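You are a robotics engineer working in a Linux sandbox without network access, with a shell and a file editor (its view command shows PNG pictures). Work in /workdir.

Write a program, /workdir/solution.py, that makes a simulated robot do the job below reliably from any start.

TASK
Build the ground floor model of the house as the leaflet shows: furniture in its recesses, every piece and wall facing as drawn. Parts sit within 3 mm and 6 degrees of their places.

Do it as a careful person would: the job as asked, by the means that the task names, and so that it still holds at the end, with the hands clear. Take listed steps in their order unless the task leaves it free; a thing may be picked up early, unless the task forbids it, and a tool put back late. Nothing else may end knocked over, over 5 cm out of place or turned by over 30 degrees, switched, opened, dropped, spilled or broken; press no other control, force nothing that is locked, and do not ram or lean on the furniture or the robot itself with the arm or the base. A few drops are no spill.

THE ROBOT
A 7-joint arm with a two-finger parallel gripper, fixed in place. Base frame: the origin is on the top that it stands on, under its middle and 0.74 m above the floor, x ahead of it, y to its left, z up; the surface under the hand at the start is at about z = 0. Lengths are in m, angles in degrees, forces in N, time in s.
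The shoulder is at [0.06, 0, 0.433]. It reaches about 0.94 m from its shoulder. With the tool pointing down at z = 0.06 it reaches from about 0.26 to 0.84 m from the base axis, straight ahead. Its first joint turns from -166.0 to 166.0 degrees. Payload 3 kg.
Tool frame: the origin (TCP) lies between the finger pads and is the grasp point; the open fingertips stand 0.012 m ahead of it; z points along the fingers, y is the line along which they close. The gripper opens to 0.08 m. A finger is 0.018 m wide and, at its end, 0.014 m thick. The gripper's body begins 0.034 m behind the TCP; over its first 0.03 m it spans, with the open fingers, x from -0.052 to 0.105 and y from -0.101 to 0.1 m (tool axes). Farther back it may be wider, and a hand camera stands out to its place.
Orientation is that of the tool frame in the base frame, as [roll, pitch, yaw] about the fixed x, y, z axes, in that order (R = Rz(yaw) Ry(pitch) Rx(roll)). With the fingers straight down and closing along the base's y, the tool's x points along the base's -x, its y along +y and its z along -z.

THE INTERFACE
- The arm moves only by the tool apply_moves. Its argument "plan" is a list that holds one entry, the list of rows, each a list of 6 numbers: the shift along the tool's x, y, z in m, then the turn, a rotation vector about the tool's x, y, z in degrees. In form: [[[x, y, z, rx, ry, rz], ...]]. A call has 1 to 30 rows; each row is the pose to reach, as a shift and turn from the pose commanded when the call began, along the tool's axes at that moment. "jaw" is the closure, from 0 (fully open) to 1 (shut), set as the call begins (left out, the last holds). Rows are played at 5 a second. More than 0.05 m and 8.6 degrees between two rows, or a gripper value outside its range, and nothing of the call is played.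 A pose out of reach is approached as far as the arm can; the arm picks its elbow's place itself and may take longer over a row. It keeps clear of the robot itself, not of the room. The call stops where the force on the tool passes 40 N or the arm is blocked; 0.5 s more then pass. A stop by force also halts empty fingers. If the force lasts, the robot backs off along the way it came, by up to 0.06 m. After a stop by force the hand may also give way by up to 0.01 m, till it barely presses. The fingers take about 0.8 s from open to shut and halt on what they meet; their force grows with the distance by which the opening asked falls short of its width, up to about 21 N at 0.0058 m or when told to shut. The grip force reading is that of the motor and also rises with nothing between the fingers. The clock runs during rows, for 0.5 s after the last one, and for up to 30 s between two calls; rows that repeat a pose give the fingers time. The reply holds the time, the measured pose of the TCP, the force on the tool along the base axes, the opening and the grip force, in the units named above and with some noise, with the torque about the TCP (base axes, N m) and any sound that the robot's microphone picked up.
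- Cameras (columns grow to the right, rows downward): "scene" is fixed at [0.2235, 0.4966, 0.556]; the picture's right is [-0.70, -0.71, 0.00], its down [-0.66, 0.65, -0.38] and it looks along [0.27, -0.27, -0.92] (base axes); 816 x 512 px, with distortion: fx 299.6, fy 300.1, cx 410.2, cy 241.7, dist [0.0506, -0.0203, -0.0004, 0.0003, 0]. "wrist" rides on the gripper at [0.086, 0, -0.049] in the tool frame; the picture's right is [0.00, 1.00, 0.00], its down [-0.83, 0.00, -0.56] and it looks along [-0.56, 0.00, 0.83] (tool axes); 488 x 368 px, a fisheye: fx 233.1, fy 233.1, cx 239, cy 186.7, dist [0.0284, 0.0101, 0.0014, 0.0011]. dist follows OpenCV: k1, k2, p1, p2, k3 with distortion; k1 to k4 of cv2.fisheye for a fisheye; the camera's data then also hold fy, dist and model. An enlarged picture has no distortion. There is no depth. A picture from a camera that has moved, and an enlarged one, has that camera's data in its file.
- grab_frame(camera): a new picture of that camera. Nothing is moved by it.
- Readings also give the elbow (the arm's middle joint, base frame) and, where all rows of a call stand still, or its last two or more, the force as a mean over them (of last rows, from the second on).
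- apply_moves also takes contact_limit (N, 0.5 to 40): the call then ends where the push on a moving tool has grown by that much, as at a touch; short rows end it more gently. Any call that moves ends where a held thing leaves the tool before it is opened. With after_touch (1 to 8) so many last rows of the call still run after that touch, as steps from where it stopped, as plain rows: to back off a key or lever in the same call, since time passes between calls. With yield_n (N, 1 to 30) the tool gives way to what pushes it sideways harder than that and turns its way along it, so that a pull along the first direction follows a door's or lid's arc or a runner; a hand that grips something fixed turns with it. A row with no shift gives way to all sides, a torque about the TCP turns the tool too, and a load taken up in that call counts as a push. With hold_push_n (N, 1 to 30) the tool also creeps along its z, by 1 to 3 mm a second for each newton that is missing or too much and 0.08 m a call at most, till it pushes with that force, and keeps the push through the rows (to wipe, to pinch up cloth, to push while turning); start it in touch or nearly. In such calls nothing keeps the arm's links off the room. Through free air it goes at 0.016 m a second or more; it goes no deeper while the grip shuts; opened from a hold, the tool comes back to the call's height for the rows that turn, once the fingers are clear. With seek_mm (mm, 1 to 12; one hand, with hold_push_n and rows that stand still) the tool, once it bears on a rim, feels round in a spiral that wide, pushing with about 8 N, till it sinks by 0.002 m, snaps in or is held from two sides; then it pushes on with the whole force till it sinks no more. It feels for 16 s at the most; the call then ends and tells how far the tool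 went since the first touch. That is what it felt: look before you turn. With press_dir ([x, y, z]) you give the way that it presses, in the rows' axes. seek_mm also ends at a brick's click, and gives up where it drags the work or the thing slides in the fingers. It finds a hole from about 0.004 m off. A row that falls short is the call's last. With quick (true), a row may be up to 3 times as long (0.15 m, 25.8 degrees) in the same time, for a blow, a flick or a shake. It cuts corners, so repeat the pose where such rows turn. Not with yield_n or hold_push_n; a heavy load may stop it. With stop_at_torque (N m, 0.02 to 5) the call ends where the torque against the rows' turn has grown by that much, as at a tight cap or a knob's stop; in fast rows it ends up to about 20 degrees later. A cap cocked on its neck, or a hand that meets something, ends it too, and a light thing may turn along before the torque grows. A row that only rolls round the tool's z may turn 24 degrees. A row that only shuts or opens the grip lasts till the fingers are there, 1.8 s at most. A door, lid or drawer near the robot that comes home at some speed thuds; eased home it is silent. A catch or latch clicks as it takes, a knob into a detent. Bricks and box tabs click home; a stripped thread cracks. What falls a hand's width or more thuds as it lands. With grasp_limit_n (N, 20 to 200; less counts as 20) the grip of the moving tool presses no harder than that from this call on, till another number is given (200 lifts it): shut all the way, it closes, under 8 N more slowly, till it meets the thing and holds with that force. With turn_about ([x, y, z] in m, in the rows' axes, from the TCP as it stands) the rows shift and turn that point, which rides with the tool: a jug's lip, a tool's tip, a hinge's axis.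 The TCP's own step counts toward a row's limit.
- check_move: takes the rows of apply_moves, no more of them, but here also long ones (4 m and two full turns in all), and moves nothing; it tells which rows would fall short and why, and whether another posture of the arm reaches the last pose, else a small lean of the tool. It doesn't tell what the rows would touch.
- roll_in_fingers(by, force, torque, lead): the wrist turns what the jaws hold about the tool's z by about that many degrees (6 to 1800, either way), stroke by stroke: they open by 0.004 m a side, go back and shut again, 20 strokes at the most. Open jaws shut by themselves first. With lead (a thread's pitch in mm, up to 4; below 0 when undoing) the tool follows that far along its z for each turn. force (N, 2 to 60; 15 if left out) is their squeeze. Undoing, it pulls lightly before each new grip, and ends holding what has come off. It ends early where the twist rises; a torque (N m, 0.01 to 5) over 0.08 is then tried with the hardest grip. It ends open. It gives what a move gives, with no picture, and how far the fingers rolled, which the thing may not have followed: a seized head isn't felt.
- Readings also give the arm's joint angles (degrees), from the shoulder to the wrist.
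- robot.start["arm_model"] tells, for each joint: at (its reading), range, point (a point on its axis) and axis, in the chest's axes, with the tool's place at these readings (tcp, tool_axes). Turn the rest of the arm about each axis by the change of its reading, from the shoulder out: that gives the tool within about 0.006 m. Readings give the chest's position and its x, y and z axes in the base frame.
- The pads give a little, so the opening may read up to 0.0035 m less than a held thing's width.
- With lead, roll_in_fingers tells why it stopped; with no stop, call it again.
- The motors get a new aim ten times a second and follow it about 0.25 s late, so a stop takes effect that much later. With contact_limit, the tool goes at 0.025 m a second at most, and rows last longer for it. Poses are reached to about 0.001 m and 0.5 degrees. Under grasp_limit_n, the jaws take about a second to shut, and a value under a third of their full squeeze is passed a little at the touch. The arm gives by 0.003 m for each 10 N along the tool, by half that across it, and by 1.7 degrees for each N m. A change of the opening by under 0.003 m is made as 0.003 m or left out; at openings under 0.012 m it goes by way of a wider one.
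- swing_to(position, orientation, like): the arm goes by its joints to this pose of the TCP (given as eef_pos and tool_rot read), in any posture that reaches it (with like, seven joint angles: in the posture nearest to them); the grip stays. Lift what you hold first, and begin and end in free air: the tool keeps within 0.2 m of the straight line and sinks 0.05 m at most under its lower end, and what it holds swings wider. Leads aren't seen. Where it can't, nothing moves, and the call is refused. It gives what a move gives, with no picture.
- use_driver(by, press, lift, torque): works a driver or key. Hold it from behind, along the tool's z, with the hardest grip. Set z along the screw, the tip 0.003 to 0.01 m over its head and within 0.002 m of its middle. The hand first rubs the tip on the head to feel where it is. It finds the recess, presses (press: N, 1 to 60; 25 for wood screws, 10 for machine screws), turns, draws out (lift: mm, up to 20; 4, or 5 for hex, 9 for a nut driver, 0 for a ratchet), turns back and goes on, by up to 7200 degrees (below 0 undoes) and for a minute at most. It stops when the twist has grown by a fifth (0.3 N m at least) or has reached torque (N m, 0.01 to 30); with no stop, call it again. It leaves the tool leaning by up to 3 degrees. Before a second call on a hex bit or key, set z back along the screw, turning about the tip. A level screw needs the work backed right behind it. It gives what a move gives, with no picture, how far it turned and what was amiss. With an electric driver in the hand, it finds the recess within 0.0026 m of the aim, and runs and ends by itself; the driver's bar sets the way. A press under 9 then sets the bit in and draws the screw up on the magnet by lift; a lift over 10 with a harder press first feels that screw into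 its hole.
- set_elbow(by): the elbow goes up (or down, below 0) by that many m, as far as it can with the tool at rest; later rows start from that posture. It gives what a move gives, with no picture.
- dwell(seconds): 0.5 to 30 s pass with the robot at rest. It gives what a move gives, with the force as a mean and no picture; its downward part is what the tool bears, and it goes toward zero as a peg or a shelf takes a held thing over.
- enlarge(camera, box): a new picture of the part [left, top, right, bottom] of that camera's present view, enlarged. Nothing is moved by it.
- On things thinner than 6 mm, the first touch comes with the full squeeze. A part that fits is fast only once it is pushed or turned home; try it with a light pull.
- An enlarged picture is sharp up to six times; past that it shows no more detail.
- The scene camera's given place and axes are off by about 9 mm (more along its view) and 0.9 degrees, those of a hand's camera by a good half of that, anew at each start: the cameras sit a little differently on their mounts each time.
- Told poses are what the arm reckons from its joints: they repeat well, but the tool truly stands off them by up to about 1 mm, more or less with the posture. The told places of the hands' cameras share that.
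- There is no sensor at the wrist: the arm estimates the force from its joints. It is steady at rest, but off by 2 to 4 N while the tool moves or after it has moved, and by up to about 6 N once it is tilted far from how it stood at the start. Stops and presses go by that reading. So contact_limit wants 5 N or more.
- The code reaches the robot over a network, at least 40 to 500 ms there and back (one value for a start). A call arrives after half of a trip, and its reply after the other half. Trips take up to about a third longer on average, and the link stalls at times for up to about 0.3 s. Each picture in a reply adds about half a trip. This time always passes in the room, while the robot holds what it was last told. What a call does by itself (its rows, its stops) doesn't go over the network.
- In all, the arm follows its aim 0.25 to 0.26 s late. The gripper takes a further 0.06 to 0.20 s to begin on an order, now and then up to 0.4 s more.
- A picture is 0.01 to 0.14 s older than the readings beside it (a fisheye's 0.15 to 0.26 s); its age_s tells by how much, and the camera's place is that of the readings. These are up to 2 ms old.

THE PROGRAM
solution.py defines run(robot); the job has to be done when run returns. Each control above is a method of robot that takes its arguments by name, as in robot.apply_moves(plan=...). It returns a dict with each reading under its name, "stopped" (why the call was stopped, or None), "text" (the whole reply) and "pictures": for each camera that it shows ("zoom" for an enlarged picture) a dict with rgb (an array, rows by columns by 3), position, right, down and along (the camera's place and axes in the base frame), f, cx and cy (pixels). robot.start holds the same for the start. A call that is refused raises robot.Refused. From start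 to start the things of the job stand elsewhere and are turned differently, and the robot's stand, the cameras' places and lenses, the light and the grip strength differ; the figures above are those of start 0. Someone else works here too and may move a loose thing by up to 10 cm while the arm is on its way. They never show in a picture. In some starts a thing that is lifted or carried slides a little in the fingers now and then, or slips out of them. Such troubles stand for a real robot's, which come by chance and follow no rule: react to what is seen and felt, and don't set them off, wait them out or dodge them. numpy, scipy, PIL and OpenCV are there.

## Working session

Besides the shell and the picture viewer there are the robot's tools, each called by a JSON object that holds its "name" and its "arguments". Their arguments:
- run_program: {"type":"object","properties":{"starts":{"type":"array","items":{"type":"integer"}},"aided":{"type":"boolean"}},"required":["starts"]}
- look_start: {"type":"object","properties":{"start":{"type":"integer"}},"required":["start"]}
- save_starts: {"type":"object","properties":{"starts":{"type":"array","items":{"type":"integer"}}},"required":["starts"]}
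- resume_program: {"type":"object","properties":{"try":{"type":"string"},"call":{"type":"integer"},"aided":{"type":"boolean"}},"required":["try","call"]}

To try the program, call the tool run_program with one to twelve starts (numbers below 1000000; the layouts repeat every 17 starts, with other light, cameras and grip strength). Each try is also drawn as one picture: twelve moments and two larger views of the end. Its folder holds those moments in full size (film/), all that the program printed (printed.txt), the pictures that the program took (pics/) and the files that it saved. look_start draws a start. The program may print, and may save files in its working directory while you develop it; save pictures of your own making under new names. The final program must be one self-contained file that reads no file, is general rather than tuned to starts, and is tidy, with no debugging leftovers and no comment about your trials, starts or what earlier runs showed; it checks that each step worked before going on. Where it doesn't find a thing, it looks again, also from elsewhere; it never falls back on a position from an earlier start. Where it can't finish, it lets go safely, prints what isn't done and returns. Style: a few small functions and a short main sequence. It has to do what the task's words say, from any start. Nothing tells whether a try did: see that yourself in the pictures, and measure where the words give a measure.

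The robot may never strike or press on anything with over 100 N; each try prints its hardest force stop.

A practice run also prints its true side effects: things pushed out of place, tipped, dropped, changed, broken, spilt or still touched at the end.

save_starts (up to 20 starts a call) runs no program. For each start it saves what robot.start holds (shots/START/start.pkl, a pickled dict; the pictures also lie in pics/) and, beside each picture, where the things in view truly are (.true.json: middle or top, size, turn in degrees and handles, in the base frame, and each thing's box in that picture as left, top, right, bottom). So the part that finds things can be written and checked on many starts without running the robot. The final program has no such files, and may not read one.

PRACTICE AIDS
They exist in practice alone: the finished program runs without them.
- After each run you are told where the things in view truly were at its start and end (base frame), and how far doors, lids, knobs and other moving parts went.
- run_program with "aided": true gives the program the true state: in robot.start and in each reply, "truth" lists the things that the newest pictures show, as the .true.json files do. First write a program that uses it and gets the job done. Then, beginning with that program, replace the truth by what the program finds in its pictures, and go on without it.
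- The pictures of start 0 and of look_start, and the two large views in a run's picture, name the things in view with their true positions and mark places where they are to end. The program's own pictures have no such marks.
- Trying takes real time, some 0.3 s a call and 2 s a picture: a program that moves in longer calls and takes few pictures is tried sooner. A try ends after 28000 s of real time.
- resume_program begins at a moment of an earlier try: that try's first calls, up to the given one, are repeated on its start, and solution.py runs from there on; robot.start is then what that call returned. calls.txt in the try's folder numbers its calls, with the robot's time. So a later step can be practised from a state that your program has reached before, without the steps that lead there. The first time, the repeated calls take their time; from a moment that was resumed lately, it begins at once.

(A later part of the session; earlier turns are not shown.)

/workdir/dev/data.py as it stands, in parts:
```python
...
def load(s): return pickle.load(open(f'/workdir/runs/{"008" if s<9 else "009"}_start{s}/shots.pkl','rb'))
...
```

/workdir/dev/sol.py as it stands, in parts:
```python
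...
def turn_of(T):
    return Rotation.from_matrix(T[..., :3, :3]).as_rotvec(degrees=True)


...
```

```bash
cd /workdir && cat src/50_bench.py src/60_finding.py
```

```text
# ---------------------------------------------------------------- the bench

class Bench:
    """The arm and what it knows of the things round it.

    `held` is the part in the hand and `hold` its pose in the tool frame; `placed` are the parts in the house.
    """

    def __init__(self, robot):
        self.arm, self.poses, self.placed, self.taken = Arm(robot), {}, set(), set()
        self.held, self.hold, self.plan, self.failures = None, None, None, collections.Counter()

    def known(self, *but):
        return [(SHAPES[name], T) for name, T in self.poses.items() if name not in (*but, self.held)]

    def blocks(self, *but):
        """Boxes of all that can hide a thing, but for the named things."""
        load = [self.arm.pose @ self.hold @ SHAPES[self.held].boxes] if self.held and self.held not in but else []
        return np.concatenate([STAND, *load] + [T @ shape.boxes for shape, T in self.known(*but)])

    def obstacles(self, *but):
        """Boxes of all that is to be kept clear of, but for the named things and the held one."""
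        found = [TABLE_TOP, STAND]
        for name, T in self.poses.items():
            if name == 'leaflet':
                upright = frame(T[:3, 3], (0, 0, heading_of(T)))
                found += [T @ BEHIND_LEAFLET, upright @ boxes((-1500, 1500, 190, 400, 0, 1500))]
            elif name not in (*but, self.held):
                found.append(T @ (SHAPES[name].hull if name == 'base' or 'wall' in name else SHAPES[name].boxes))
        return np.concatenate(found)

    def level_base(self):
        T = self.poses['base']
        return frame(T[:3, 3], (0, 0, heading_of(T)))

    def move_base(self, T):
        shift = T @ inv(self.poses.get('base', T))
        self.poses.update({name: shift @ self.poses[name] for name in self.placed & set(self.poses)}, base=T)

    def gaps(self, joints):
        """How far the arm, the hand and its load keep from everything, at these joint angles."""
        hand = boxes(*HAND, *fingers(self.arm.opening))
        if self.held:
            hand = np.concatenate([hand, self.hold @ SHAPES[self.held].hull])
        return clearance(np.concatenate([self.arm.links(joints)[0][:, None] @ hand, self.arm.limbs(joints)], 1), self.obstacles())

    def route(self, joints):
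        """A clear way to these joint angles: straight in the joints, over higher ground if need be."""
        arm = self.arm
        ends = np.array([arm.joints, joints])
        tools = arm.links(ends)[0]
        needed = min(0.02, self.gaps(ends).min() - 0.002)
        for height, pull in ((0, 0), (0.17, 0), (0.24, 0), (0.24, 0.1), (0.34, 0.1), (0.42, 0.1)):
            high = tools.copy()
            high[:, 2, 3] = np.maximum(high[:, 2, 3], height)
            outward = high[:, :2, 3] - SHOULDER[:2]
            high[:, :2, 3] -= unit(outward) * np.clip(norm(outward, axis=1, keepdims=True) - 0.5, -pull, pull)
            over, spare = arm.solve(high, ends)
            stops = [ends[0], *over, ends[1]]
            way = np.vstack([np.linspace(a, b, int(abs(b - a).max() / 3.5) + 2)[1:] for a, b in zip(stops, stops[1:])
                             if abs(b - a).max() > 0.5] + [ends[1:]])
            if spare.min() > -1 and self.gaps(way).min() >= needed:
                return way
        return None

    def travel(self, goal):
        """Takes the tool to this pose by a clear way; tells whether there is one."""
        joints, spare = self.arm.solve(goal[None])
        way = self.route(joints[0]) if spare[0] > 0 else None
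        if way is None:
            return False
        if not self.arm.move([*self.arm.links(way)[0][:-1], goal], step=0.048):
            raise Trouble('the arm was stopped on its way')
        if self.gaps(joints)[0] > 0.029:
            self.arm.settle_elbow(joints[0])
        return True

    def look(self, target, radius, distance, heading=None, steepness=60, at=None, unlike=()):
        """A picture of a ball round the target, from about this distance, heading and angle above the table.

        Views in which the thing `at` is hidden, or that are like the views `unlike`, are avoided.
        """
        headings, slopes, lengths, aims, rolls = grid(
            np.arange(-180, 180, 15), np.arange(40, 91, 10), [1, 1.3, 1.7], [0, -18, 18], [0, -45, 45]).T
        eyes = frame(target) @ turned('z', headings + 90) @ turned('x', 90 + slopes) @ frame(np.outer(lengths, [0, 0, -distance]))
        goals = eyes @ turned('z', rolls) @ turned('x', aims) @ inv(CAMERA)
        cost = abs(slopes - steepness) * 1.5 + 60 * (lengths - 1) + abs(aims) / 2 + abs(rolls) / 2
        if heading is not None:
            cost += abs((headings - heading + 180) % 360 - 180)
        for view in unlike:
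            cost += 500 * np.maximum(0, eyes[:, :3, 2] @ unit(target - view.eye) - 0.5) ** 2
        for batch in np.array_split(np.argsort(cost), 6):
            joints, spare = self.arm.solve(goals[batch])
            cost[batch] += abs(joints - self.arm.joints).max(1) / 8 + abs(joints[:, 4]) / 4
            batch = batch[(spare > 5) & (self.gaps(joints) > 0.025)]
            if at:
                points, others = apply(self.poses[at], SHAPES[at].corners), self.blocks(at)
                cost[batch] += [150 * hidden(eye, points, others).mean() for eye in eyes[batch, :3, 3]]
            for i in batch[np.argsort(cost[batch])][:8]:
                if self.travel(goals[i]):
                    return self.arm.picture(target + radius * np.r_[eyes[i, :3, :2].T, -eyes[i, :3, :2].T])
        raise Trouble('there is no place to look from')


# ---------------------------------------------------------------- finding things

def spots(step):
    """Places on the table within the arm's reach."""
    places = grid(np.arange(-0.4, 1, step), np.arange(-0.9, 0.9, step), [0])
    reach = norm(places[:, :2] - SHOULDER[:2], axis=1)
    return places[(reach > 0.1) & (reach < 0.92)]


def bearing_of(place):
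    return np.degrees(np.arctan2(*(place - SHOULDER)[1::-1]))


def overlook(bench, reach, bearing):
    """A picture from high up of the table round this place; places near the robot are seen from outside."""
    place = apply(turned('z', bearing), np.array([reach, 0, 0])) + SHOULDER * [1, 1, 0]
    return bench.look(place, 0.27, 0.5, bearing + 180 * (reach < 0.4), 60 if reach > 0.6 else 70)


def find_large(shape, views, known, lean=0):
    """The pose of a large thing that stands flat on the table, or None."""
    poses = combined(frame(spots(0.025)), turned('z', np.arange(0, 360, 10)), turned('x', lean))
    poses = search(shape, poses, views, known, (13, 13, 0, 0, 0, 5))[0]
    blocks = np.concatenate([STAND] + [T @ other.boxes for other, T in known])
    guesses = [*poses[:4], *poses[0] @ frame(grid(np.arange(-0.04, 0.041, 0.008), [0], [0]))] if len(poses) else []
    fits = [fit(shape, T, views, blocks, (7, 5, 3, 2, 2), (10, 10, 2, 1, 0.3, 3)) for T in guesses]
    T, quality = max(fits, key=lambda found: found[1], default=(None, 0))
    return T if quality > 0.35 else None


def find_base(bench):
    first = bearing_of(bench.poses['base'][:3, 3]) if 'base' in bench.poses else 35
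    for turn in (0, -30, 30, -70, 70, -110):
        view = overlook(bench, 0.45, first + turn)
        T = find_large(SHAPES['base'], [view], [])
        if T is not None:
            return bench.move_base(T)
    raise Trouble('the base is not to be seen')


def calibrate(bench, wide_views):
    """Finds the camera's true seat and colour cast, and the base's exact pose, from all round the base."""
    shape, lens, T = SHAPES['base'], bench.arm.lens, bench.poses['base']
    top, bearing = apply(T, shape.faces[shape.faces[:, 2] > 0.0179]), bearing_of(T[:3, 3])
    near = [bench.look(top.mean(0), 0.15, 0.28, bearing + turn, steepness)
            for turn, steepness in ((180, 70), (-90, 50), (0, 85), (90, 60))]
    views, blocks = near + [view for view in wide_views if view.sees(top).mean() > 0.7], bench.blocks('base')
    for reaches in ((30, 20, 12, 7, 5, 3, 2), (7, 5, 3, 2, 2), (3, 2, 2)):
        guesses = T @ frame(grid(*[[0, -0.008, 0.008][:3 if reaches[0] > 10 else 1]] * 2, [0]))
        poses = [max((fit(shape, G, [view], blocks, reaches) for G in guesses), key=lambda found: found[1])[0] for view in views]
        T, misfit = lens.calibrate(views, np.array(poses))
    if misfit > 3:
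        raise Trouble('the pictures of the base do not agree')
    bench.move_base(T)
    lens.cast = np.median(np.vstack([view.tones(view.pixels(top[view.sees(top, blocks), None]))[:, 0] for view in near]), 0)


def find_fixtures(bench, views):
    """Finds the leaflet and the boards, and with these the walls in their holders."""
    known = [(SHAPES[name], bench.poses[name]) for name in ('base', *bench.placed) if name in bench.poses]
    for name in ('leaflet', *RACKS):
        walls = tuple(wall for wall in RACKS.get(name, ()) if wall not in bench.taken)
        shape = rack(name, walls) if walls else SHAPES[name]
        T = find_large(shape, views, known, -27 if name == 'leaflet' else 0)
        if T is None:
            raise Trouble(f'the {name} is not to be seen')
        known.append((shape, T))
        bench.poses.update({wall: T @ frame((0, RACKS[name][wall] * MM, 0.008)) for wall in walls}, **{name: T})


def settler(bench, shape):
    """A function that lets poses of the shape down on the table, the boards or the base."""
    feet = np.unique(np.r_[shape.corners[(shape.corners @ sphere(40).T).argmax(0)], shape.edges[::len(shape.edges) // 12]], axis=0)

    def settle(poses):
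        points = apply(poses, feet)
        ground = np.zeros(points.shape[:2])
        for name in (*RACKS, 'base'):
            inside = abs((points[..., :2] - bench.poses[name][:2, 3]) @ bench.poses[name][:2, :2]) < SHAPES[name].size[:2] / 2
            ground[inside.all(2)] = SHAPES[name].blocks[0][-1] * MM
        poses = poses.copy()
        poses[:, 2, 3] += (ground - points[..., 2]).max(1)
        return poses
    return settle


def twins(name, T):
    """The poses in which the part looks just as it does in this one."""
    return T @ turned('z', [0, 180] if name in SYMMETRIC else [0])


def recognise(bench, name, views):
    """How the part lies near its last pose: the pose, its score and the score of the next best reading."""
    shape, T, blocks = SHAPES[name], bench.poses[name], bench.blocks(name)
    turns = np.r_[combined(turned('z', np.arange(0, 360, 15)), RESTS), frame(turn=Rotation.random(800, 0).as_rotvec(degrees=True))]
    poses = combined(frame(apply(T, shape.middle) + grid(*[np.arange(-2, 3) * 0.007] * 2, [0])), turns, frame(-shape.middle))
    found = search(shape, poses, views, bench.known(name), (4, 4, 0, 8, 8, 8), settler(bench, shape), 40)[0]
    flips = [Q for Q in combined(turned('z', [0, 90, 180, 270]), RESTS) if abs(abs(Q[:3, :3]) @ shape.size - shape.size).max() < 0.006]

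    def judged(guesses):
        fits = [fit(shape, guess, views, blocks)[0] for guess in guesses]
        return [(pose, evidence(shape, pose, views, blocks)) for pose in fits]
    readings = judged([T, *found[:5]])
    readings += judged(max(readings, key=lambda r: r[1])[0] @ frame(shape.middle) @ np.array(flips) @ frame(-shape.middle))
    T, score = max(readings, key=lambda r: r[1])
    return T, score, max([s for pose, s in readings if shape.gap(twins(name, T), pose).min() > 0.008], default=0)


def inspect(bench, name):
    """Looks at the part from several sides till it is plain how it lies. Returns the views; none if it is not there."""
    shape, views = SHAPES[name], []
    radius = norm(shape.size) / 2 + 0.025
    while len(views) < 5:
        middle = apply(bench.poses[name], shape.middle)
        views.append(bench.look(middle, radius, max(0.2, 2 * radius), None, 55, name, views))
        if len(views) > 1:
            bench.poses[name], score, rival = recognise(bench, name, views)
            if score < (0.3 if len(views) > 2 else 0.22):
                del bench.poses[name]
                return []
            if score > 0.36 and rival < 0.92 * score:
                break
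    return views


def find_part(bench, name, views):
    """Searches the pictures for a loose part wherever they show edges of no known thing; tells whether it is found."""
    shape, known, places = SHAPES[name], bench.known(name), spots(0.012)
    busy = np.zeros(len(places))
    for view in views:
        clues, covered = view.clues(known)
        edginess, u = cv2.blur(clues[:8].sum(0) * ~covered, (21, 21)), np.float32(view.pixels(places + [0, 0, 0.02]))
        busy = np.maximum(busy, cv2.remap(edginess, u[None], None, cv2.INTER_NEAREST)[0])
    free = clearance(frame(places + [0, 0, 0.015])[:, None] @ boxes((-1, 1) * 3), STAND) > 0.005
    leaflet = apply(inv(bench.poses['leaflet']), places)
    near = np.min([norm(places - bench.poses[other][:3, 3], axis=1) for other in ('base', *RACKS)], 0) < 0.32
    places = places[(busy > 0.45) & free & near & ((leaflet[:, 1] < 0) | (abs(leaflet[:, 0]) > 0.25))]
    for _ in range(4):
        poses = combined(frame(places), turned('z', np.arange(0, 360, 20)), RESTS, frame(-shape.middle))
        if len(poses):
            bench.poses[name] = search(shape, poses, views, known, (6, 6, 0, 6, 6, 10), settler(bench, shape))[0][0]
            places = places[norm((places - apply(bench.poses[name], shape.middle))[:, :2], axis=1) > 0.025]
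            if inspect(bench, name):
                return True
    return False


def survey(bench):
    """Finds all things anew."""
    find_base(bench)
    bearing = bearing_of(bench.poses['base'][:3, 3])
    stations = (0.45, 10), (0.67, -30), (0.67, 0), (0.67, 30), (0.3, 55), (0.3, 0), (0.3, -55)
    views = [overlook(bench, reach, bearing + turn) for reach, turn in stations]
    find_fixtures(bench, views)
    calibrate(bench, views)
    find_fixtures(bench, views)
    missing = [name for name in SEARCH_ORDER if name not in bench.placed and (name in bench.taken or 'wall' not in name)]
    for stations in ((), ((0.55, 45), (0.5, 20), (0.5, -20), (0.55, -45), (0.3, -25), (0.3, 25), (0.3, 85))):
        views += [overlook(bench, reach, bearing + turn) for reach, turn in stations if missing]
        missing = [name for name in missing if not find_part(bench, name, views)]
```

```bash
cd /workdir && cat src/70_gripping.py src/80_placing.py src/90_main.py; cat dev/hook_log.py
```

```text
# ---------------------------------------------------------------- choosing a grip

UP, HOVER = np.array([0, 0, 1.0]), 0.08
Grip = collections.namedtuple('Grip', 'pose width opening area middle')
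Plan = collections.namedtuple('Plan', 'cost grip goal final way_in way_up way_out')


def grips_across(shape, axis):
    """Grips that close along this axis of the shape, in batches. Their area is what both pads touch, round its middle."""
    others, cell = [a for a in range(3) if a != axis], 0.5 * MM
    origin = shape.middle - shape.size / 2 - 0.05
    relief = np.full((2, *((shape.size[others] + 0.1) / cell).astype(int) + 2), -1.0)
    for low, high in zip(shape.low, shape.high):
        (u0, v0), (u1, v1) = (np.round((corner - origin)[others] / cell).astype(int) for corner in (low, high))
        relief[:, u0:u1, v0:v1] = np.maximum(relief[:, u0:u1, v0:v1], [[[high[axis]]], [[-low[axis]]]])
    finger = grid(np.arange(-10, 11, 2), [0], np.arange(-33, 14, 2)) * MM
    pad = (abs(finger[:, 0]) < 0.009) & (abs(finger[:, 2] - 0.002) < 0.01)
    counts = (shape.size / 2 / 0.003).astype(int) + 3
    places = shape.middle + grid(*[np.arange(-n, n + 1) * 0.003 if a != axis else [0] for a, n in enumerate(counts)])
    for turn in frame(turn=[(0, 0, -90), (0, 0, 0), (90, 0, 0)][axis]) @ turned('y', np.arange(0, 360, 7.5)):
        points = places[:, None] + apply(turn, finger)
        faces = relief[(slice(None), *((points - origin)[..., others] / cell).astype(int).transpose(2, 0, 1))]
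        outer = faces.max(2)
        touch = (faces > outer[..., None] - 1.2 * MM).all(0) & pad
        width, count = outer.sum(0), touch.sum(1)
        fine = (width > 0.004) & (width < 0.07) & (count >= 8)
        poses, middles = frame(places[fine]) @ turn, (points * touch[..., None]).sum(1)[fine] / count[fine, None]
        poses[:, axis, 3] = middles[:, axis] = (outer[0] - outer[1])[fine] / 2
        for roll in turned('z', [0, 180]):
            yield Grip(poses @ roll, width[fine], width[fine] + 0.007, count[fine] * 4 * MM ** 2, middles)


@functools.cache
def grips_of(name):
    return Grip(*map(np.concatenate, zip(*[part for axis in range(3) for part in grips_across(SHAPES[name], axis)])))


def skewed(grips, T):
    """Grips that come in askew, so that the part at T turns on the table as the fingers close."""
    skew = RANDOM.choice([-45, -35, -25, -15, 15, 25, 35, 45], len(grips.width))
    opening = (grips.width + 0.018 * np.sin(np.radians(abs(skew)))) / np.cos(np.radians(skew)) + 0.009
    poses = frame(grips.middle, np.outer(skew, T[2, :3])) @ frame(-grips.middle) @ grips.pose
    skewed_grips = Grip(poses, grips.width, np.ceil(opening * 500) / 500, grips.area * 10 / abs(skew), grips.middle)
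    return Grip(*(values[opening < 0.078] for values in skewed_grips))


def hands_at(tools, openings):
    hands = {opening: boxes(*HAND, *fingers(opening)) for opening in set(openings)}
    return tools[:, None] @ np.reshape([hands[opening] for opening in openings], (-1, len(HAND) + 6, 4, 4))


def posture_cost(bench, tools, obstacles):
    """How strained the arm is with the tool in these poses; infinite where it can't be there."""
    joints, spare = bench.arm.solve(tools)
    clear = clearance(bench.arm.limbs(joints), obstacles, 0.007) > 0.006
    return np.where(clear & (spare > 3), 15 / np.maximum(spare, 3) + abs(joints[:, 4]) / 40, np.inf)


def awkwardness(bench, name, tools, openings):
    """A cost for having the open hand round the part in these poses."""
    obstacles, cost = bench.obstacles(name), np.full(len(tools), np.inf)
    gaps = clearance(hands_at(tools, openings), obstacles, 0.006)
    fine = gaps > 1.5 * MM
    if fine.any():
        cost[fine] = 0.012 / gaps[fine] - 2 + posture_cost(bench, tools[fine], obstacles)
    return cost


def free_way(bench, name, T, grip, loaded):
    """The best straight way from this grip on the part at T into free air, with the part or without; or None."""
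    tool, part, others = T @ grip.pose, T @ SHAPES[name].boxes, bench.obstacles(name)
    usual = UP if loaded else -tool[:3, 2]
    for ways in (usual[None], WAYS[WAYS[:, 2] > 0.25]):
        shifts = frame(ways[:, None] * np.array([[6], [14], [24], [36], [50]]) * MM).reshape(-1, 1, 4, 4)
        gaps = clearance(shifts @ hands_at(tool[None], [grip.opening]), others if loaded else np.r_[others, part], 0.006)
        if loaded:
            gaps = np.minimum(gaps, clearance(shifts @ part, others, 0.006) + 0.003)
        gaps = gaps.reshape(len(ways), -1).min(1)
        cost = 4 * norm(ways - usual, axis=1) + 0.012 / np.maximum(gaps, MM) + posture_cost(bench, frame(ways * 0.05) @ tool, others)
        cost[gaps < 1.5 * MM] = np.inf
        if np.isfinite(cost.min()):
            return ways[cost.argmin()] * 0.05
    return None


def grip_costs(shape, grips, T, goal, final):
    """A cost for each grip by how firm it is and how far it leans; infinite if it comes from the side or below."""
    taking, leaving = np.degrees(np.arccos(np.clip([-(pose @ grips.pose)[:, 2, 2] for pose in (T, goal)], -1, 1)))
    lever = norm(((grips.middle - shape.middle) @ goal[:3, :3].T)[:, :2], axis=1)
    unseen = np.maximum(0, apply(inv(grips.pose), apply(shape.hull[0], CUBE))[..., 0].max(1) - 0.086)
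    firmness = 400 * MM ** 2 / grips.area + norm(grips.middle - grips.pose[:, :3, 3], axis=1) / 0.004 + lever / 0.01
    low = ((shape.middle - grips.pose[:, :3, 3]) @ goal[:3, :3].T)[:, 2] / 0.03
    lean = (taking / 30) ** 2 + (leaving / 8 + (leaving / 30) ** 2 if final else 5 + (leaving / 40) ** 2)
    return np.where(np.maximum(taking, leaving) < 80, firmness + low + lean + unseen / 0.004, np.inf)


def best_plan(bench, name, grips, goals, final, best):
    """Improves on the best plan so far with these grips and goals. The goals differ only in heading."""
    shape, T = SHAPES[name], bench.poses[name]
    cost = grip_costs(shape, grips, T, goals[0], final) + RANDOM.uniform(0, 0.01 + 2 * bench.failures[name], len(grips.width))
    order = np.argsort(cost)
    for batch in np.array_split(order, len(order) // 400 + 1):
        batch = batch[cost[batch] < best.cost - 1]
        if not len(batch):
            break
        batch = batch[clearance(hands_at(grips.pose[batch], grips.opening[batch] + 0.003), shape.boxes, 0.004) > 0.003]
        taking = cost[batch] + awkwardness(bench, name, T @ grips.pose[batch], grips.opening[batch])
        kept = np.argsort(taking)[:min((taking < best.cost).sum(), 800 // len(goals))]
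        batch, taking = batch[kept], taking[kept]
        total = np.array([taking + awkwardness(bench, name, goal @ grips.pose[batch], grips.opening[batch]) for goal in goals])
        for i in np.argsort(total.min(0))[:12]:
            if total[:, i].min() < best.cost:
                grip, goal = Grip(*(values[batch[i]] for values in grips)), goals[total[:, i].argmin()]
                ways = [free_way(bench, name, pose, grip, loaded) for pose, loaded in ((T, False), (T, True), (goal, False))]
                if all(way is not None for way in ways) and bench.arm.solve(raised(goal @ grip.pose, HOVER)[None])[1] > 2:
                    best = Plan(total[:, i].min(), grip, inv(bench.poses['base']) @ goal, final, *ways)
    return best


def free_spot(bench, name):
    """An open place on the table at an easy reach."""
    places = spots(0.02)
    room = clearance(frame(places + [0, 0, 0.07])[:, None] @ boxes((-1, 1, -1, 1, -65, 0)), bench.obstacles(name)[1:], 0.13)
    beside_base = norm(places - bench.poses['base'][:3, 3], axis=1)
    return places[(abs(norm(places[:, :2] - SHOULDER[:2], axis=1) - 0.45) + beside_base / 2 - 3 * room).argmin()]


def plan_for(bench, name):
    """How to bring the part to its place in the house, or else to a spot where it can be taken better."""
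    shape, grips, T = SHAPES[name], grips_of(name), bench.poses[name]
    best = best_plan(bench, name, grips, twins(name, bench.poses['base'] @ PLACES[name]), True, Plan(np.inf, *[None] * 6))
    for rest in RESTS[:5] if 'wall' not in name else ():
        goals = combined(frame(free_spot(bench, name)), turned('z', np.arange(0, 360, 45)), rest, frame(-shape.middle))
        for choice in (grips, skewed(grips, T)):
            best = best_plan(bench, name, choice, settler(bench, shape)(goals), False, best)
        if best.grip:
            break
    if not best.grip:
        raise Trouble('there is no way to take hold of it')
    return best


# ---------------------------------------------------------------- taking and placing

def check_hold(bench):
    if bench.arm.opening < bench.plan.grip.width - 0.0045:
        raise Trouble('it is not between the fingers')


def take(bench, name, views):
    """Grips the part as planned and lifts it clear."""
    arm, shape, plan, T = bench.arm, SHAPES[name], bench.plan, bench.poses[name]
    openings = np.minimum(plan.grip.opening + np.array([0.01, 0.005, 0]), 0.08)
    gaps = clearance(hands_at(np.array([T @ plan.grip.pose] * 3), openings), bench.obstacles(name), 0.004)
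    arm.grip(openings[gaps.argmax()])
    if not bench.travel(frame(plan.way_in) @ T @ plan.grip.pose):
        raise Trouble('there is no way to it')
    view, blocks = arm.picture(apply(T @ shape.hull[0], CUBE * (1 + 0.02 / shape.size))), bench.blocks(name)
    seen, quality = fit(shape, T, [view], blocks, (14, 10, 7, 5, 3, 2), (2, 2, 2, 2, 2, 2))
    if quality < 0.25 or shape.gap(T, seen) > 0.006:
        raise Trouble('it has moved')
    bench.poses[name] = T = fit(shape, T, [view, *views], blocks, (7, 5, 3, 2), (1, 1, 1, 1, 1, 1))[0]
    if not arm.move(T @ plan.grip.pose, step=0.005, contact_limit=8):
        raise Trouble('the hand met something')
    off = inv(T @ plan.grip.pose) @ arm.pose
    arm.grip(0)
    bench.taken.add(name)
    bench.placed.discard(name)
    check_hold(bench)
    bench.held, bench.hold = name, inv(plan.grip.pose @ frame(off[:3, 3] * [1, 0, 1], turn_of(off) * [0, 1, 0]))
    if not arm.move([raised(arm.pose, 0.011 if 'wall' in name else 0.003), frame(plan.way_up) @ arm.pose], step=0.008):
        raise Trouble('it did not come free')


def sight(bench):
    """Measures, in one picture, how the part sits in the fingers and where the base is."""
    arm, name, shape = bench.arm, bench.held, SHAPES[bench.held]
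    both_places = np.array([arm.pose @ bench.hold, bench.poses['base'] @ bench.plan.goal])
    view = arm.picture(apply(both_places @ shape.hull[0], CUBE * (1 + 0.04 / shape.size)).reshape(-1, 3))
    across = abs(bench.hold[1, :3]) > 0.7
    give = np.r_[np.where(across, 1, 1), np.where(across, 1, 0.3)]
    T, quality = fit(shape, arm.pose @ bench.hold, [view], bench.blocks(name), (14, 10, 7, 5, 3, 2, 2), give)
    if quality < 0.25:
        raise Trouble('it has slid in the fingers')
    bench.hold = inv(arm.pose) @ T
    T, quality = fit(SHAPES['base'], bench.level_base(), [view], bench.blocks('base'), (10, 7, 5, 3, 2, 2), (3, 3, 0.1, 0.02, 0.02, 1))
    if quality < 0.2:
        raise Trouble('the base has moved')
    bench.move_base(T)


def over_goal(bench, height):
    """The tool's pose that has the held part this high over its goal."""
    return raised(bench.poses['base'] @ bench.plan.goal, height) @ inv(bench.hold)


def line_up(bench, height):
    """Brings the held part to this height and steers it by sight till it is right over its place."""
    arm, shape = bench.arm, SHAPES[bench.held]
    for _ in range(4):
        if not arm.move(over_goal(bench, height), step=0.005, contact_limit=7):
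            raise Trouble('it met something on the way down')
        sight(bench)
        if shape.gap(arm.pose @ bench.hold, over_goal(bench, height) @ bench.hold) < 0.4 * MM + height / 50:
            return


def height_over_goal(bench):
    return (bench.arm.pose @ inv(over_goal(bench, 0)) @ bench.poses['base'] @ bench.plan.goal - bench.poses['base'] @ bench.plan.goal)[2, 3]


def put(bench):
    """Lowers the held part into its place, or on the table, and lets go."""
    arm, name, plan = bench.arm, bench.held, bench.plan
    if not bench.travel(over_goal(bench, HOVER)):
        raise Trouble('there is no way to its place')
    check_hold(bench)
    if plan.final:
        sight(bench)
        for height in (0.06, 0.031) if PLACES[name][2, 3] > 0.017 else (0.022 - PLACES[name][2, 3],):
            line_up(bench, height)
    else:
        arm.move(over_goal(bench, 0.012), step=0.005, contact_limit=7)
    arm.move(over_goal(bench, -0.001 if plan.final else -0.005), step=0.0012, contact_limit=6)
    let_go(bench)


def let_go(bench):
    arm, name = bench.arm, bench.held
    bench.poses[name], bench.held = arm.pose @ bench.hold, None
    arm.grip(max(bench.plan.grip.opening, arm.opening + 0.007))
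    arm.move([frame(bench.plan.way_out * 0.4) @ arm.pose], step=0.005)
    arm.move([frame(bench.plan.way_out * 0.6) @ arm.pose], step=0.015)


def is_seated(bench, name, views):
    """Whether these pictures show the part in its place."""
    if norm(bench.poses[name][:3, 3] - (bench.poses['base'] @ PLACES[name])[:3, 3]) > 0.02:
        return False
    base, quality = fit(SHAPES['base'], bench.poses['base'], views, bench.blocks('base'), (7, 5, 3, 2, 2), (3, 3, 1, 0.3, 0.3, 1))
    off = inv(twins(name, base @ PLACES[name])) @ bench.poses[name]
    return bool(((norm(off[:, :3, 3], axis=1) < 0.002) & (norm(turn_of(off), axis=1) < 3)).any())


# ---------------------------------------------------------------- the job

def locate(bench, name):
    """Close pictures of the part, wherever it now is."""
    for _ in range(2):
        views = inspect(bench, name) if name in bench.poses else []
        if views:
            return views
        bench.placed.discard(name)
        survey(bench)
    raise Trouble('it is not to be found')


def recover(bench):
    """Gets the hand clear after a step that did not work."""
    arm = bench.arm
    if bench.held and arm.opening < bench.plan.grip.width - 0.0045:
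        bench.poses[bench.held] = settler(bench, SHAPES[bench.held])((arm.pose @ bench.hold)[None])[0]
        bench.held = None
    if not bench.held:
        arm.grip(arm.opening + 0.008)
    if arm.pose[2, 3] < 0.12:
        arm.move(arm.pose @ frame((0, 0, -0.05)), step=0.008)


def install(bench, name):
    """Brings the part to its place and sees that it sits there; tells whether it does."""
    for _ in range(8):
        try:
            if not bench.held:
                views = locate(bench, name)
                if is_seated(bench, name, views):
                    bench.placed.add(name)
                    return True
                bench.plan = plan_for(bench, name)
                take(bench, name, views)
            put(bench)
        except Trouble as why:
            print(f'{name}: {why}')
            bench.failures[name] += 1
            recover(bench)
    return False


def run(robot):
    bench = Bench(robot)
    try:
        survey(bench)
        all(install(bench, name) for name in PLACES)
    except Trouble as why:
        print(why)
    missing = [name for name in PLACES if name not in bench.placed]
    print('Not in place: ' + ', '.join(missing) if missing else 'The ground floor is built.')


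# ======== development hook
import pickle, time, sys, traceback
np.set_printoptions(suppress=True, linewidth=200, precision=2)
LOG = dict(views=[], events=[])
_G = globals(); _B = [None]; _F = open('log.txt', 'w')
def log(*a): print(*a, file=_F, flush=True)
def dd(A, B):
    d = inv(A) @ B; return np.r_[d[:3, 3] * 1000, turn_of(d)].round(1)
def _name(shape): return next((n for n, s in SHAPES.items() if s is shape), 'rack')
_vi = View.__init__
def _view(self, picture, lens, opening):
    _vi(self, picture, lens, opening); self.id = len(LOG['views'])
    p = dict(picture); p['rgb'] = cv2.imencode('.jpg', picture['rgb'][..., ::-1], [1, 97])[1]; b = _B[0]
    LOG['views'].append(dict(picture=p, opening=opening, mount=lens.mount.copy(), cast=lens.cast.copy(), poses=dict(b.poses), held=b.held, hold=b.hold, plan=b.plan and tuple(b.plan._replace(grip=tuple(b.plan.grip))), placed=set(b.placed), why=sys._getframe(2).f_code.co_name))
View.__init__ = _view
_bi = Bench.__init__
def _bench(self, robot): _B[0] = self; _bi(self, robot)
Bench.__init__ = _bench
def wrap(name, after=None, before=None):
    f = _G[name]
    def g(*a, **k):
        if before: before(*a, **k)
        t = time.process_time()
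        try: r = f(*a, **k)
        except Trouble as e:
            log('  !!', name, e); raise
        if after: after(r, time.process_time() - t, *a, **k)
        return r
    _G[name] = g
def _fit(r, t, shape, T, views, *a, **k):
    who = sys._getframe(2).f_code.co_name
    if who in ('take', 'sight', 'is_seated', 'sight_hold', 'sight_base'): log('    fit', who, _name(shape), 'v', [v.id for v in views], 'q %.2f' % r[1], dd(T, r[0]))
wrap('fit', _fit)
wrap('recognise', lambda r, t, b, n, v: log('  recognise', n, [x.id for x in v], '%.2f %.2f' % r[1:], (apply(r[0], SHAPES[n].middle) * 1000).round(1), 'yaw %.1f tilt %.1f' % (heading_of(r[0]), np.degrees(np.arccos(min(1, r[0][2, 2]))))))
wrap('find_large', lambda r, t, s, *a: log('  large', _name(s), None if r is None else ((r[:3, 3] * 1000).round(1), round(heading_of(r), 1))))
wrap('calibrate', lambda r, t, b, v: log('  mount', dd(np.eye(4), b.arm.lens.mount), 'cast', b.arm.lens.cast, 'base', dd(np.eye(4), b.poses['base'])))
def _tilt(T): return round(np.degrees(np.arccos(np.clip(-T[2, 2], -1, 1))))
wrap('plan_for', lambda p, t, b, n: log('  plan', n, 'final' if p.final else 'PARK', 'c%.1f' % p.cost, 'tilt', _tilt(b.poses[n] @ p.grip.pose), _tilt(b.poses['base'] @ p.goal @ p.grip.pose), 'w%.1f o%.1f a%d' % (p.grip.width * 1e3, p.grip.opening * 1e3, p.grip.area * 1e6), (p.grip.pose[:3, 3] * 1e3).round(), 'in', (p.way_in * 1e3).round(), 'up', (p.way_up * 1e3).round(), '%.0fs' % t))
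wrap('install', lambda r, t, b, n: log('==', n, r, 'cpu %.0f' % t), lambda b, n: log('>>', n, 'call', _N[0], 'real %.0f' % (time.time() - _T0)))
wrap('is_seated', lambda r, t, b, n, v: log('  seated', r, dd(b.poses['base'] @ PLACES[n], b.poses[n])) if n in b.taken else None)
_N = [0]; _T0 = time.time(); CAP = 1100
class Spy:
    def __init__(self, robot): self.r = robot; self.start = robot.start; self.Refused = robot.Refused
    def __getattr__(self, n):
        f = getattr(self.r, n)
        def g(**k):
            if time.time() - _T0 > CAP: raise RuntimeError('dev time cap')
            r = f(**k); _N[0] += 1; b = _B[0]
            if n not in ('enlarge', 'check_move'):
                opts = {a: v for a, v in k.items() if a not in ('plan', 'position', 'orientation', 'like')}
                odd = r.get('stopped') or 'short' in r['text'] or 'reach' in r['text']
                if odd or (n == 'apply_moves' and opts) or n == 'swing_to':
                    rel = dd(b.poses['base'] @ b.plan.goal, reading(r) @ b.arm.trim @ b.hold) if b.held else ''
                    log('    #%d' % _N[0], n, opts, 'F', r.get('force'), 'w%.1f' % (r['grip_width'] * 1e3), rel, r['text'][:r['text'].find('time:')][:200].replace('\n', ' ') if odd else '')
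                LOG['events'].append((_N[0], n, opts, r['text']))
            return r
        return g
_run = run
def run(robot):
    t = time.time()
    try: _run(Spy(robot))
    except Exception: log(traceback.format_exc()); print(traceback.format_exc()[-600:])
    finally:
        log('real %.0f cpu %.0f' % (time.time() - t, time.process_time()))
        pickle.dump(LOG, open('log.pkl', 'wb'))
```

```bash
cd /workdir && cat dev/hook_track.py; ls runs; ls runs/013*; cat runs/013*/printed.txt | head -120
```

```text
import pickle
def run(robot):
    B=Bench(robot); A=B.arm; cmd=[A.pose]; out=[]
    def go(G,tag,n=1):
        rows=inv(cmd[0])@between(cmd[0],G,np.arange(1,n+1)/n); rows=np.c_[rows[:,:3,3],turn_of(rows)].tolist()
        A.note(robot.apply_moves(plan=[rows+rows[-1:]*2])); cmd[0]=G; out.append((tag,G,A.pose,A.joints))
    G0=frame((0.45,0.28,0.16),(0,0,20))@turned('y',180); go(G0,'travel',12)
    for a in range(6):
        for k in list(range(1,17))+[0]:
            d=np.eye(6)[a]*k*(.00017 if a<3 else .09)
            go(frame(G0[:3,3]+d[:3],d[3:])@frame(-G0[:3,3])@G0,'sweep%d'%a)
    for k in range(30):
        go(G0@frame(RANDOM.uniform(-.006,.006,3),RANDOM.uniform(-3,3,3)),'jump')
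    pickle.dump(out,open('track.pkl','wb'))
002_start1
003_start15
004_start15
005_start9
006_start6
007_start0
007_start1
008_start0
008_start1
008_start2
008_start3
008_start4
008_start5
008_start6
008_start7
008_start8
009_start10
009_start11
009_start12
009_start13
009_start14
009_start15
009_start16
009_start9
011_start10
012_start10
013_start10
calls.txt
film
film.png
pics
printed.txt
solution.py
track.pkl
```

```bash
cd /workdir && cat > /tmp/t1.py <<'E'
import sys; sys.path.insert(0,'/workdir/dev')
from sol import *
import pickle
np.set_printoptions(suppress=True, linewidth=200, precision=2)
o=pickle.load(open('/workdir/runs/013_start10/track.pkl','rb'))
G0=o[0][1]
def d(T): return np.r_[(T[:3,3]-G0[:3,3])*1e3, turn_of(T@inv(G0))]
for t,G,P,j in o:
    if t in('travel','sweep0','sweep1','sweep5','jump'): print(t[-4:], d(G), ' err', d(P)-d(G))
E
python3 /tmp/t1.py
```

```text
avel [ 0.  0.  0. -0.  0. -0.]  err [ 0.1  -0.1  -0.3   0.22 -0.03 -0.3 ]
eep0 [ 0.17  0.    0.   -0.    0.   -0.  ]  err [-0.07 -0.1  -0.3   0.22 -0.03 -0.3 ]
eep0 [ 0.34  0.    0.   -0.    0.   -0.  ]  err [-0.24 -0.1  -0.3   0.22 -0.03 -0.3 ]
eep0 [ 0.51  0.    0.   -0.    0.   -0.  ]  err [ 0.59 -0.1  -0.1   0.22 -0.03 -0.3 ]
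eep0 [ 0.68  0.    0.   -0.    0.   -0.  ]  err [ 0.42  0.   -0.1   0.22 -0.03 -0.3 ]
eep0 [ 0.85  0.    0.   -0.    0.   -0.  ]  err [ 0.25 -0.1  -0.1   0.22 -0.03 -0.3 ]
eep0 [ 1.02  0.    0.   -0.    0.   -0.  ]  err [ 0.08  0.   -0.1   0.22 -0.03 -0.3 ]
eep0 [ 1.19  0.    0.   -0.    0.   -0.  ]  err [ 0.81 -0.2  -0.3   0.22 -0.03 -0.3 ]
eep0 [ 1.36  0.    0.   -0.    0.   -0.  ]  err [ 0.64 -0.2  -0.2   0.22 -0.03 -0.3 ]
eep0 [ 1.53  0.    0.   -0.    0.   -0.  ]  err [ 0.47 -0.2  -0.2   0.22 -0.03 -0.3 ]
eep0 [ 1.7  0.   0.  -0.   0.  -0. ]  err [ 0.3  -0.2  -0.2   0.22 -0.03 -0.3 ]
eep0 [ 1.87  0.    0.   -0.    0.   -0.  ]  err [ 0.13 -0.2  -0.2   0.22 -0.03 -0.3 ]
eep0 [ 2.04  0.    0.   -0.    0.   -0.  ]  err [ 1.06 -0.6  -0.2   0.22 -0.03 -0.3 ]
eep0 [ 2.21  0.    0.   -0.    0.   -0.  ]  err [ 0.89 -0.6  -0.2   0.22 -0.03 -0.3 ]
eep0 [ 2.38  0.    0.   -0.    0.   -0.  ]  err [ 0.72 -0.6  -0.2   0.22 -0.03 -0.3 ]
eep0 [ 2.55  0.    0.   -0.    0.   -0.  ]  err [ 0.55 -0.6  -0.2   0.22 -0.03 -0.3 ]
eep0 [ 2.72  0.    0.   -0.    0.   -0.  ]  err [ 1.28 -0.6  -0.4   0.22 -0.03 -0.3 ]
eep0 [ 0.  0.  0. -0.  0. -0.]  err [ 1.4  -0.5   0.6   0.22 -0.03 -0.3 ]
eep1 [ 0.    0.17  0.   -0.    0.   -0.  ]  err [ 1.5  -0.67  0.6   0.22 -0.03 -0.3 ]
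eep1 [ 0.    0.34  0.   -0.    0.   -0.  ]  err [ 1.5  -0.84  0.6   0.22 -0.03 -0.3 ]
eep1 [ 0.    0.51  0.   -0.    0.   -0.  ]  err [ 1.5  -1.01  0.6   0.22 -0.03 -0.3 ]
eep1 [ 0.    0.68  0.   -0.    0.   -0.  ]  err [ 1.5  -1.18  0.6   0.22 -0.03 -0.3 ]
eep1 [ 0.    0.85  0.   -0.    0.   -0.  ]  err [ 1.4  -0.25  0.5   0.22 -0.03 -0.3 ]
eep1 [ 0.    1.02  0.   -0.    0.   -0.  ]  err [ 1.4  -0.42  0.5   0.22 -0.03 -0.3 ]
eep1 [ 0.    1.19  0.   -0.    0.   -0.  ]  err [ 1.4  -0.59  0.5   0.22 -0.03 -0.3 ]
eep1 [ 0.    1.36  0.   -0.    0.   -0.  ]  err [ 1.4  -0.76  0.5   0.22 -0.03 -0.3 ]
eep1 [ 0.    1.53  0.   -0.    0.   -0.  ]  err [ 1.4  -0.93  0.5   0.22 -0.03 -0.3 ]
eep1 [ 0.   1.7  0.  -0.   0.  -0. ]  err [ 0.9   0.1   0.6   0.22 -0.03 -0.3 ]
eep1 [ 0.    1.87  0.   -0.    0.   -0.  ]  err [ 0.9  -0.07  0.6   0.22 -0.03 -0.3 ]
eep1 [ 0.    2.04  0.   -0.    0.   -0.  ]  err [ 0.9  -0.24  0.6   0.22 -0.03 -0.3 ]
eep1 [ 0.    2.21  0.   -0.    0.   -0.  ]  err [ 0.9  -0.41  0.6   0.22 -0.03 -0.3 ]
eep1 [ 0.    2.38  0.   -0.    0.   -0.  ]  err [ 1.    0.42  0.5   0.22 -0.03 -0.3 ]
eep1 [ 0.    2.55  0.   -0.    0.   -0.  ]  err [ 1.1   0.25  0.5   0.22 -0.03 -0.3 ]
eep1 [ 0.    2.72  0.   -0.    0.   -0.  ]  err [ 1.1   0.08  0.5   0.22 -0.03 -0.3 ]
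eep1 [ 0.  0.  0. -0.  0. -0.]  err [ 1.6  -0.3   0.4   0.22 -0.03 -0.3 ]
eep5 [0.   0.   0.   0.   0.   0.09]  err [ 1.4  -0.3   0.6   0.    0.    0.11]
eep5 [0.   0.   0.   0.   0.   0.18]  err [ 1.4  -0.3   0.6   0.    0.    0.02]
eep5 [ 0.    0.    0.   -0.    0.    0.27]  err [ 1.4  -0.3   0.6   0.    0.   -0.07]
eep5 [0.   0.   0.   0.   0.   0.36]  err [ 1.4  -0.3   0.6   0.    0.   -0.16]
eep5 [ 0.    0.    0.   -0.    0.    0.45]  err [ 1.4  -0.3   0.6   0.    0.   -0.25]
eep5 [ 0.    0.    0.   -0.    0.    0.54]  err [ 1.4  -0.3   0.6   0.    0.   -0.34]
eep5 [0.   0.   0.   0.   0.   0.63]  err [ 1.4  -0.3   0.6   0.    0.    0.07]
eep5 [ 0.    0.    0.   -0.    0.    0.72]  err [ 1.4  -0.3   0.6   0.    0.   -0.02]
eep5 [ 0.    0.    0.   -0.   -0.    0.81]  err [ 1.4  -0.3   0.6   0.    0.   -0.11]
eep5 [ 0.   0.   0.  -0.   0.   0.9]  err [ 1.4 -0.2  0.6  0.   0.  -0.2]
eep5 [ 0.    0.    0.   -0.   -0.    0.99]  err [ 1.4  -0.3   0.6   0.    0.   -0.29]
eep5 [ 0.    0.    0.   -0.   -0.    1.08]  err [ 1.4  -0.3   0.5  -0.    0.    0.12]
eep5 [ 0.    0.    0.   -0.    0.    1.17]  err [ 1.4  -0.3   0.6  -0.    0.    0.03]
eep5 [ 0.    0.    0.   -0.    0.    1.26]  err [ 1.4  -0.3   0.6  -0.    0.   -0.06]
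eep5 [ 0.    0.    0.   -0.   -0.    1.35]  err [ 1.4  -0.3   0.6  -0.    0.   -0.15]
eep5 [0.   0.   0.   0.   0.   1.44]  err [ 1.4  -0.3   0.5  -0.    0.   -0.24]
eep5 [ 0.  0.  0. -0.  0. -0.]  err [ 1.4 -0.3  0.5 -0.   0.   0.2]
jump [-0.6  -3.16  5.51  2.08  2.76 -2.48]  err [ 1.5   0.56  1.09 -0.14 -0.09  0.03]
jump [-2.14  2.15 -0.52 -3.1   0.89  2.98]  err [ 1.64  0.25  0.82  0.15 -0.22 -0.15]
jump [-2.12 -6.73 -2.76  1.08  2.71 -0.25]  err [ 1.52 -0.17  0.56 -0.   -0.41 -0.08]
jump [ 2.58 -0.05  5.66  1.77  1.73 -0.88]  err [ 1.22 -0.15  0.54 -0.25 -0.03  0.06]
jump [-0.82 -1.79 -5.97 -3.09  0.06 -0.9 ]  err [ 1.82  0.19  0.87 -0.1  -0.35  0.12]
jump [-1.67 -2.03  4.38 -1.3  -0.31  1.14]  err [ 1.57  0.03  0.52 -0.42 -0.23  0.06]
jump [-1.44  4.45 -5.21  0.65  0.7   1.07]  err [ 1.04 -0.15  0.91  0.02 -0.23  0.03]
jump [-0.4  -2.21  1.3  -1.64 -2.34 -0.74]  err [ 0.9  -0.09  0.3  -0.08  0.03  0.01]
jump [ 3.33  5.46 -3.45  0.7   2.66  2.65]  err [ 1.47 -0.06  0.45 -0.13  0.03 -0.18]
jump [ 3.28 -3.27  0.6  -1.12 -2.13  2.69]  err [ 1.62  0.07  0.4  -0.18  0.23 -0.21]
jump [ 2.31 -3.01  4.91 -0.04 -1.3  -1.03]  err [ 1.69 -0.29  0.59  0.07 -0.28  0.03]
jump [ 1.57  6.22  1.62  1.96  1.54 -2.56]  err [ 1.13 -0.12  0.68 -0.1  -0.17 -0.15]
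jump [-1.19  5.37  0.    0.17  0.83 -2.97]  err [ 1.09 -0.07  0.5   0.08 -0.33 -0.23]
jump [-4.9  -2.29 -3.09 -0.05  0.17 -1.71]  err [ 1.2   0.29  0.49 -0.21 -0.05 -0.08]
jump [-0.    2.99 -2.53 -1.65 -3.06 -1.37]  err [ 1.5   0.01  0.83 -0.14 -0.01  0.02]
jump [-6.74  3.52  5.82 -3.04  1.97 -2.74]  err [ 1.74 -0.32  0.18 -0.01 -0.15  0.2 ]
jump [ 2.02  6.77 -4.68 -1.78 -0.77  1.61]  err [ 1.28 -0.27  0.38  0.04  0.01 -0.11]
jump [-5.14  3.54  2.81 -0.1  -0.4  -2.59]  err [ 0.94  0.06  0.39 -0.21 -0.23  0.08]
jump [ 4.23  4.5  -1.37  2.21  2.2   2.9 ]  err [ 1.37  0.1   0.27  0.18 -0.08 -0.03]
jump [-2.96 -0.91 -5.15  1.75  2.81  2.6 ]  err [ 1.06  0.21  0.35 -0.2  -0.18 -0.24]
jump [ 2.04 -0.15 -5.59  0.14 -1.49  1.55]  err [ 0.96  0.25  0.79 -0.27 -0.16 -0.16]
jump [-3.25 -4.68  4.51  1.02  0.92 -0.32]  err [ 0.95  0.58  0.69 -0.18 -0.3   0.12]
jump [-3.74 -0.59  2.54 -0.16  1.97 -0.76]  err [ 1.44  0.09  0.56 -0.16 -0.18  0.15]
jump [-4.64 -3.36 -0.63 -1.24  1.77  2.13]  err [ 1.24 -0.04  0.73 -0.01  0.1  -0.02]
jump [-0.63  5.01  5.48 -1.65 -1.14 -1.98]  err [ 1.03  0.29  0.82 -0.05 -0.08 -0.13]
jump [ 6.08  0.49  5.06 -0.4  -1.59 -1.22]  err [ 1.22  0.41 -0.06 -0.14 -0.19  0.1 ]
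jump [-3.47 -6.03 -4.38  2.73  0.23  0.42]  err [ 1.27 -0.17  0.58 -0.01 -0.09 -0.2 ]
jump [-1.83  5.42 -3.31  1.55 -0.91 -2.18]  err [ 0.83 -0.22  1.01  0.07 -0.12  0.09]
jump [-4.34 -1.44  1.87 -2.41 -2.05  1.9 ]  err [ 1.14 -0.06  0.73 -0.12  0.01  0.17]
jump [-5.57  1.96 -2.01 -3.46  1.46 -1.49]  err [ 0.87 -0.16  0.81  0.09  0.01 -0.05]
```

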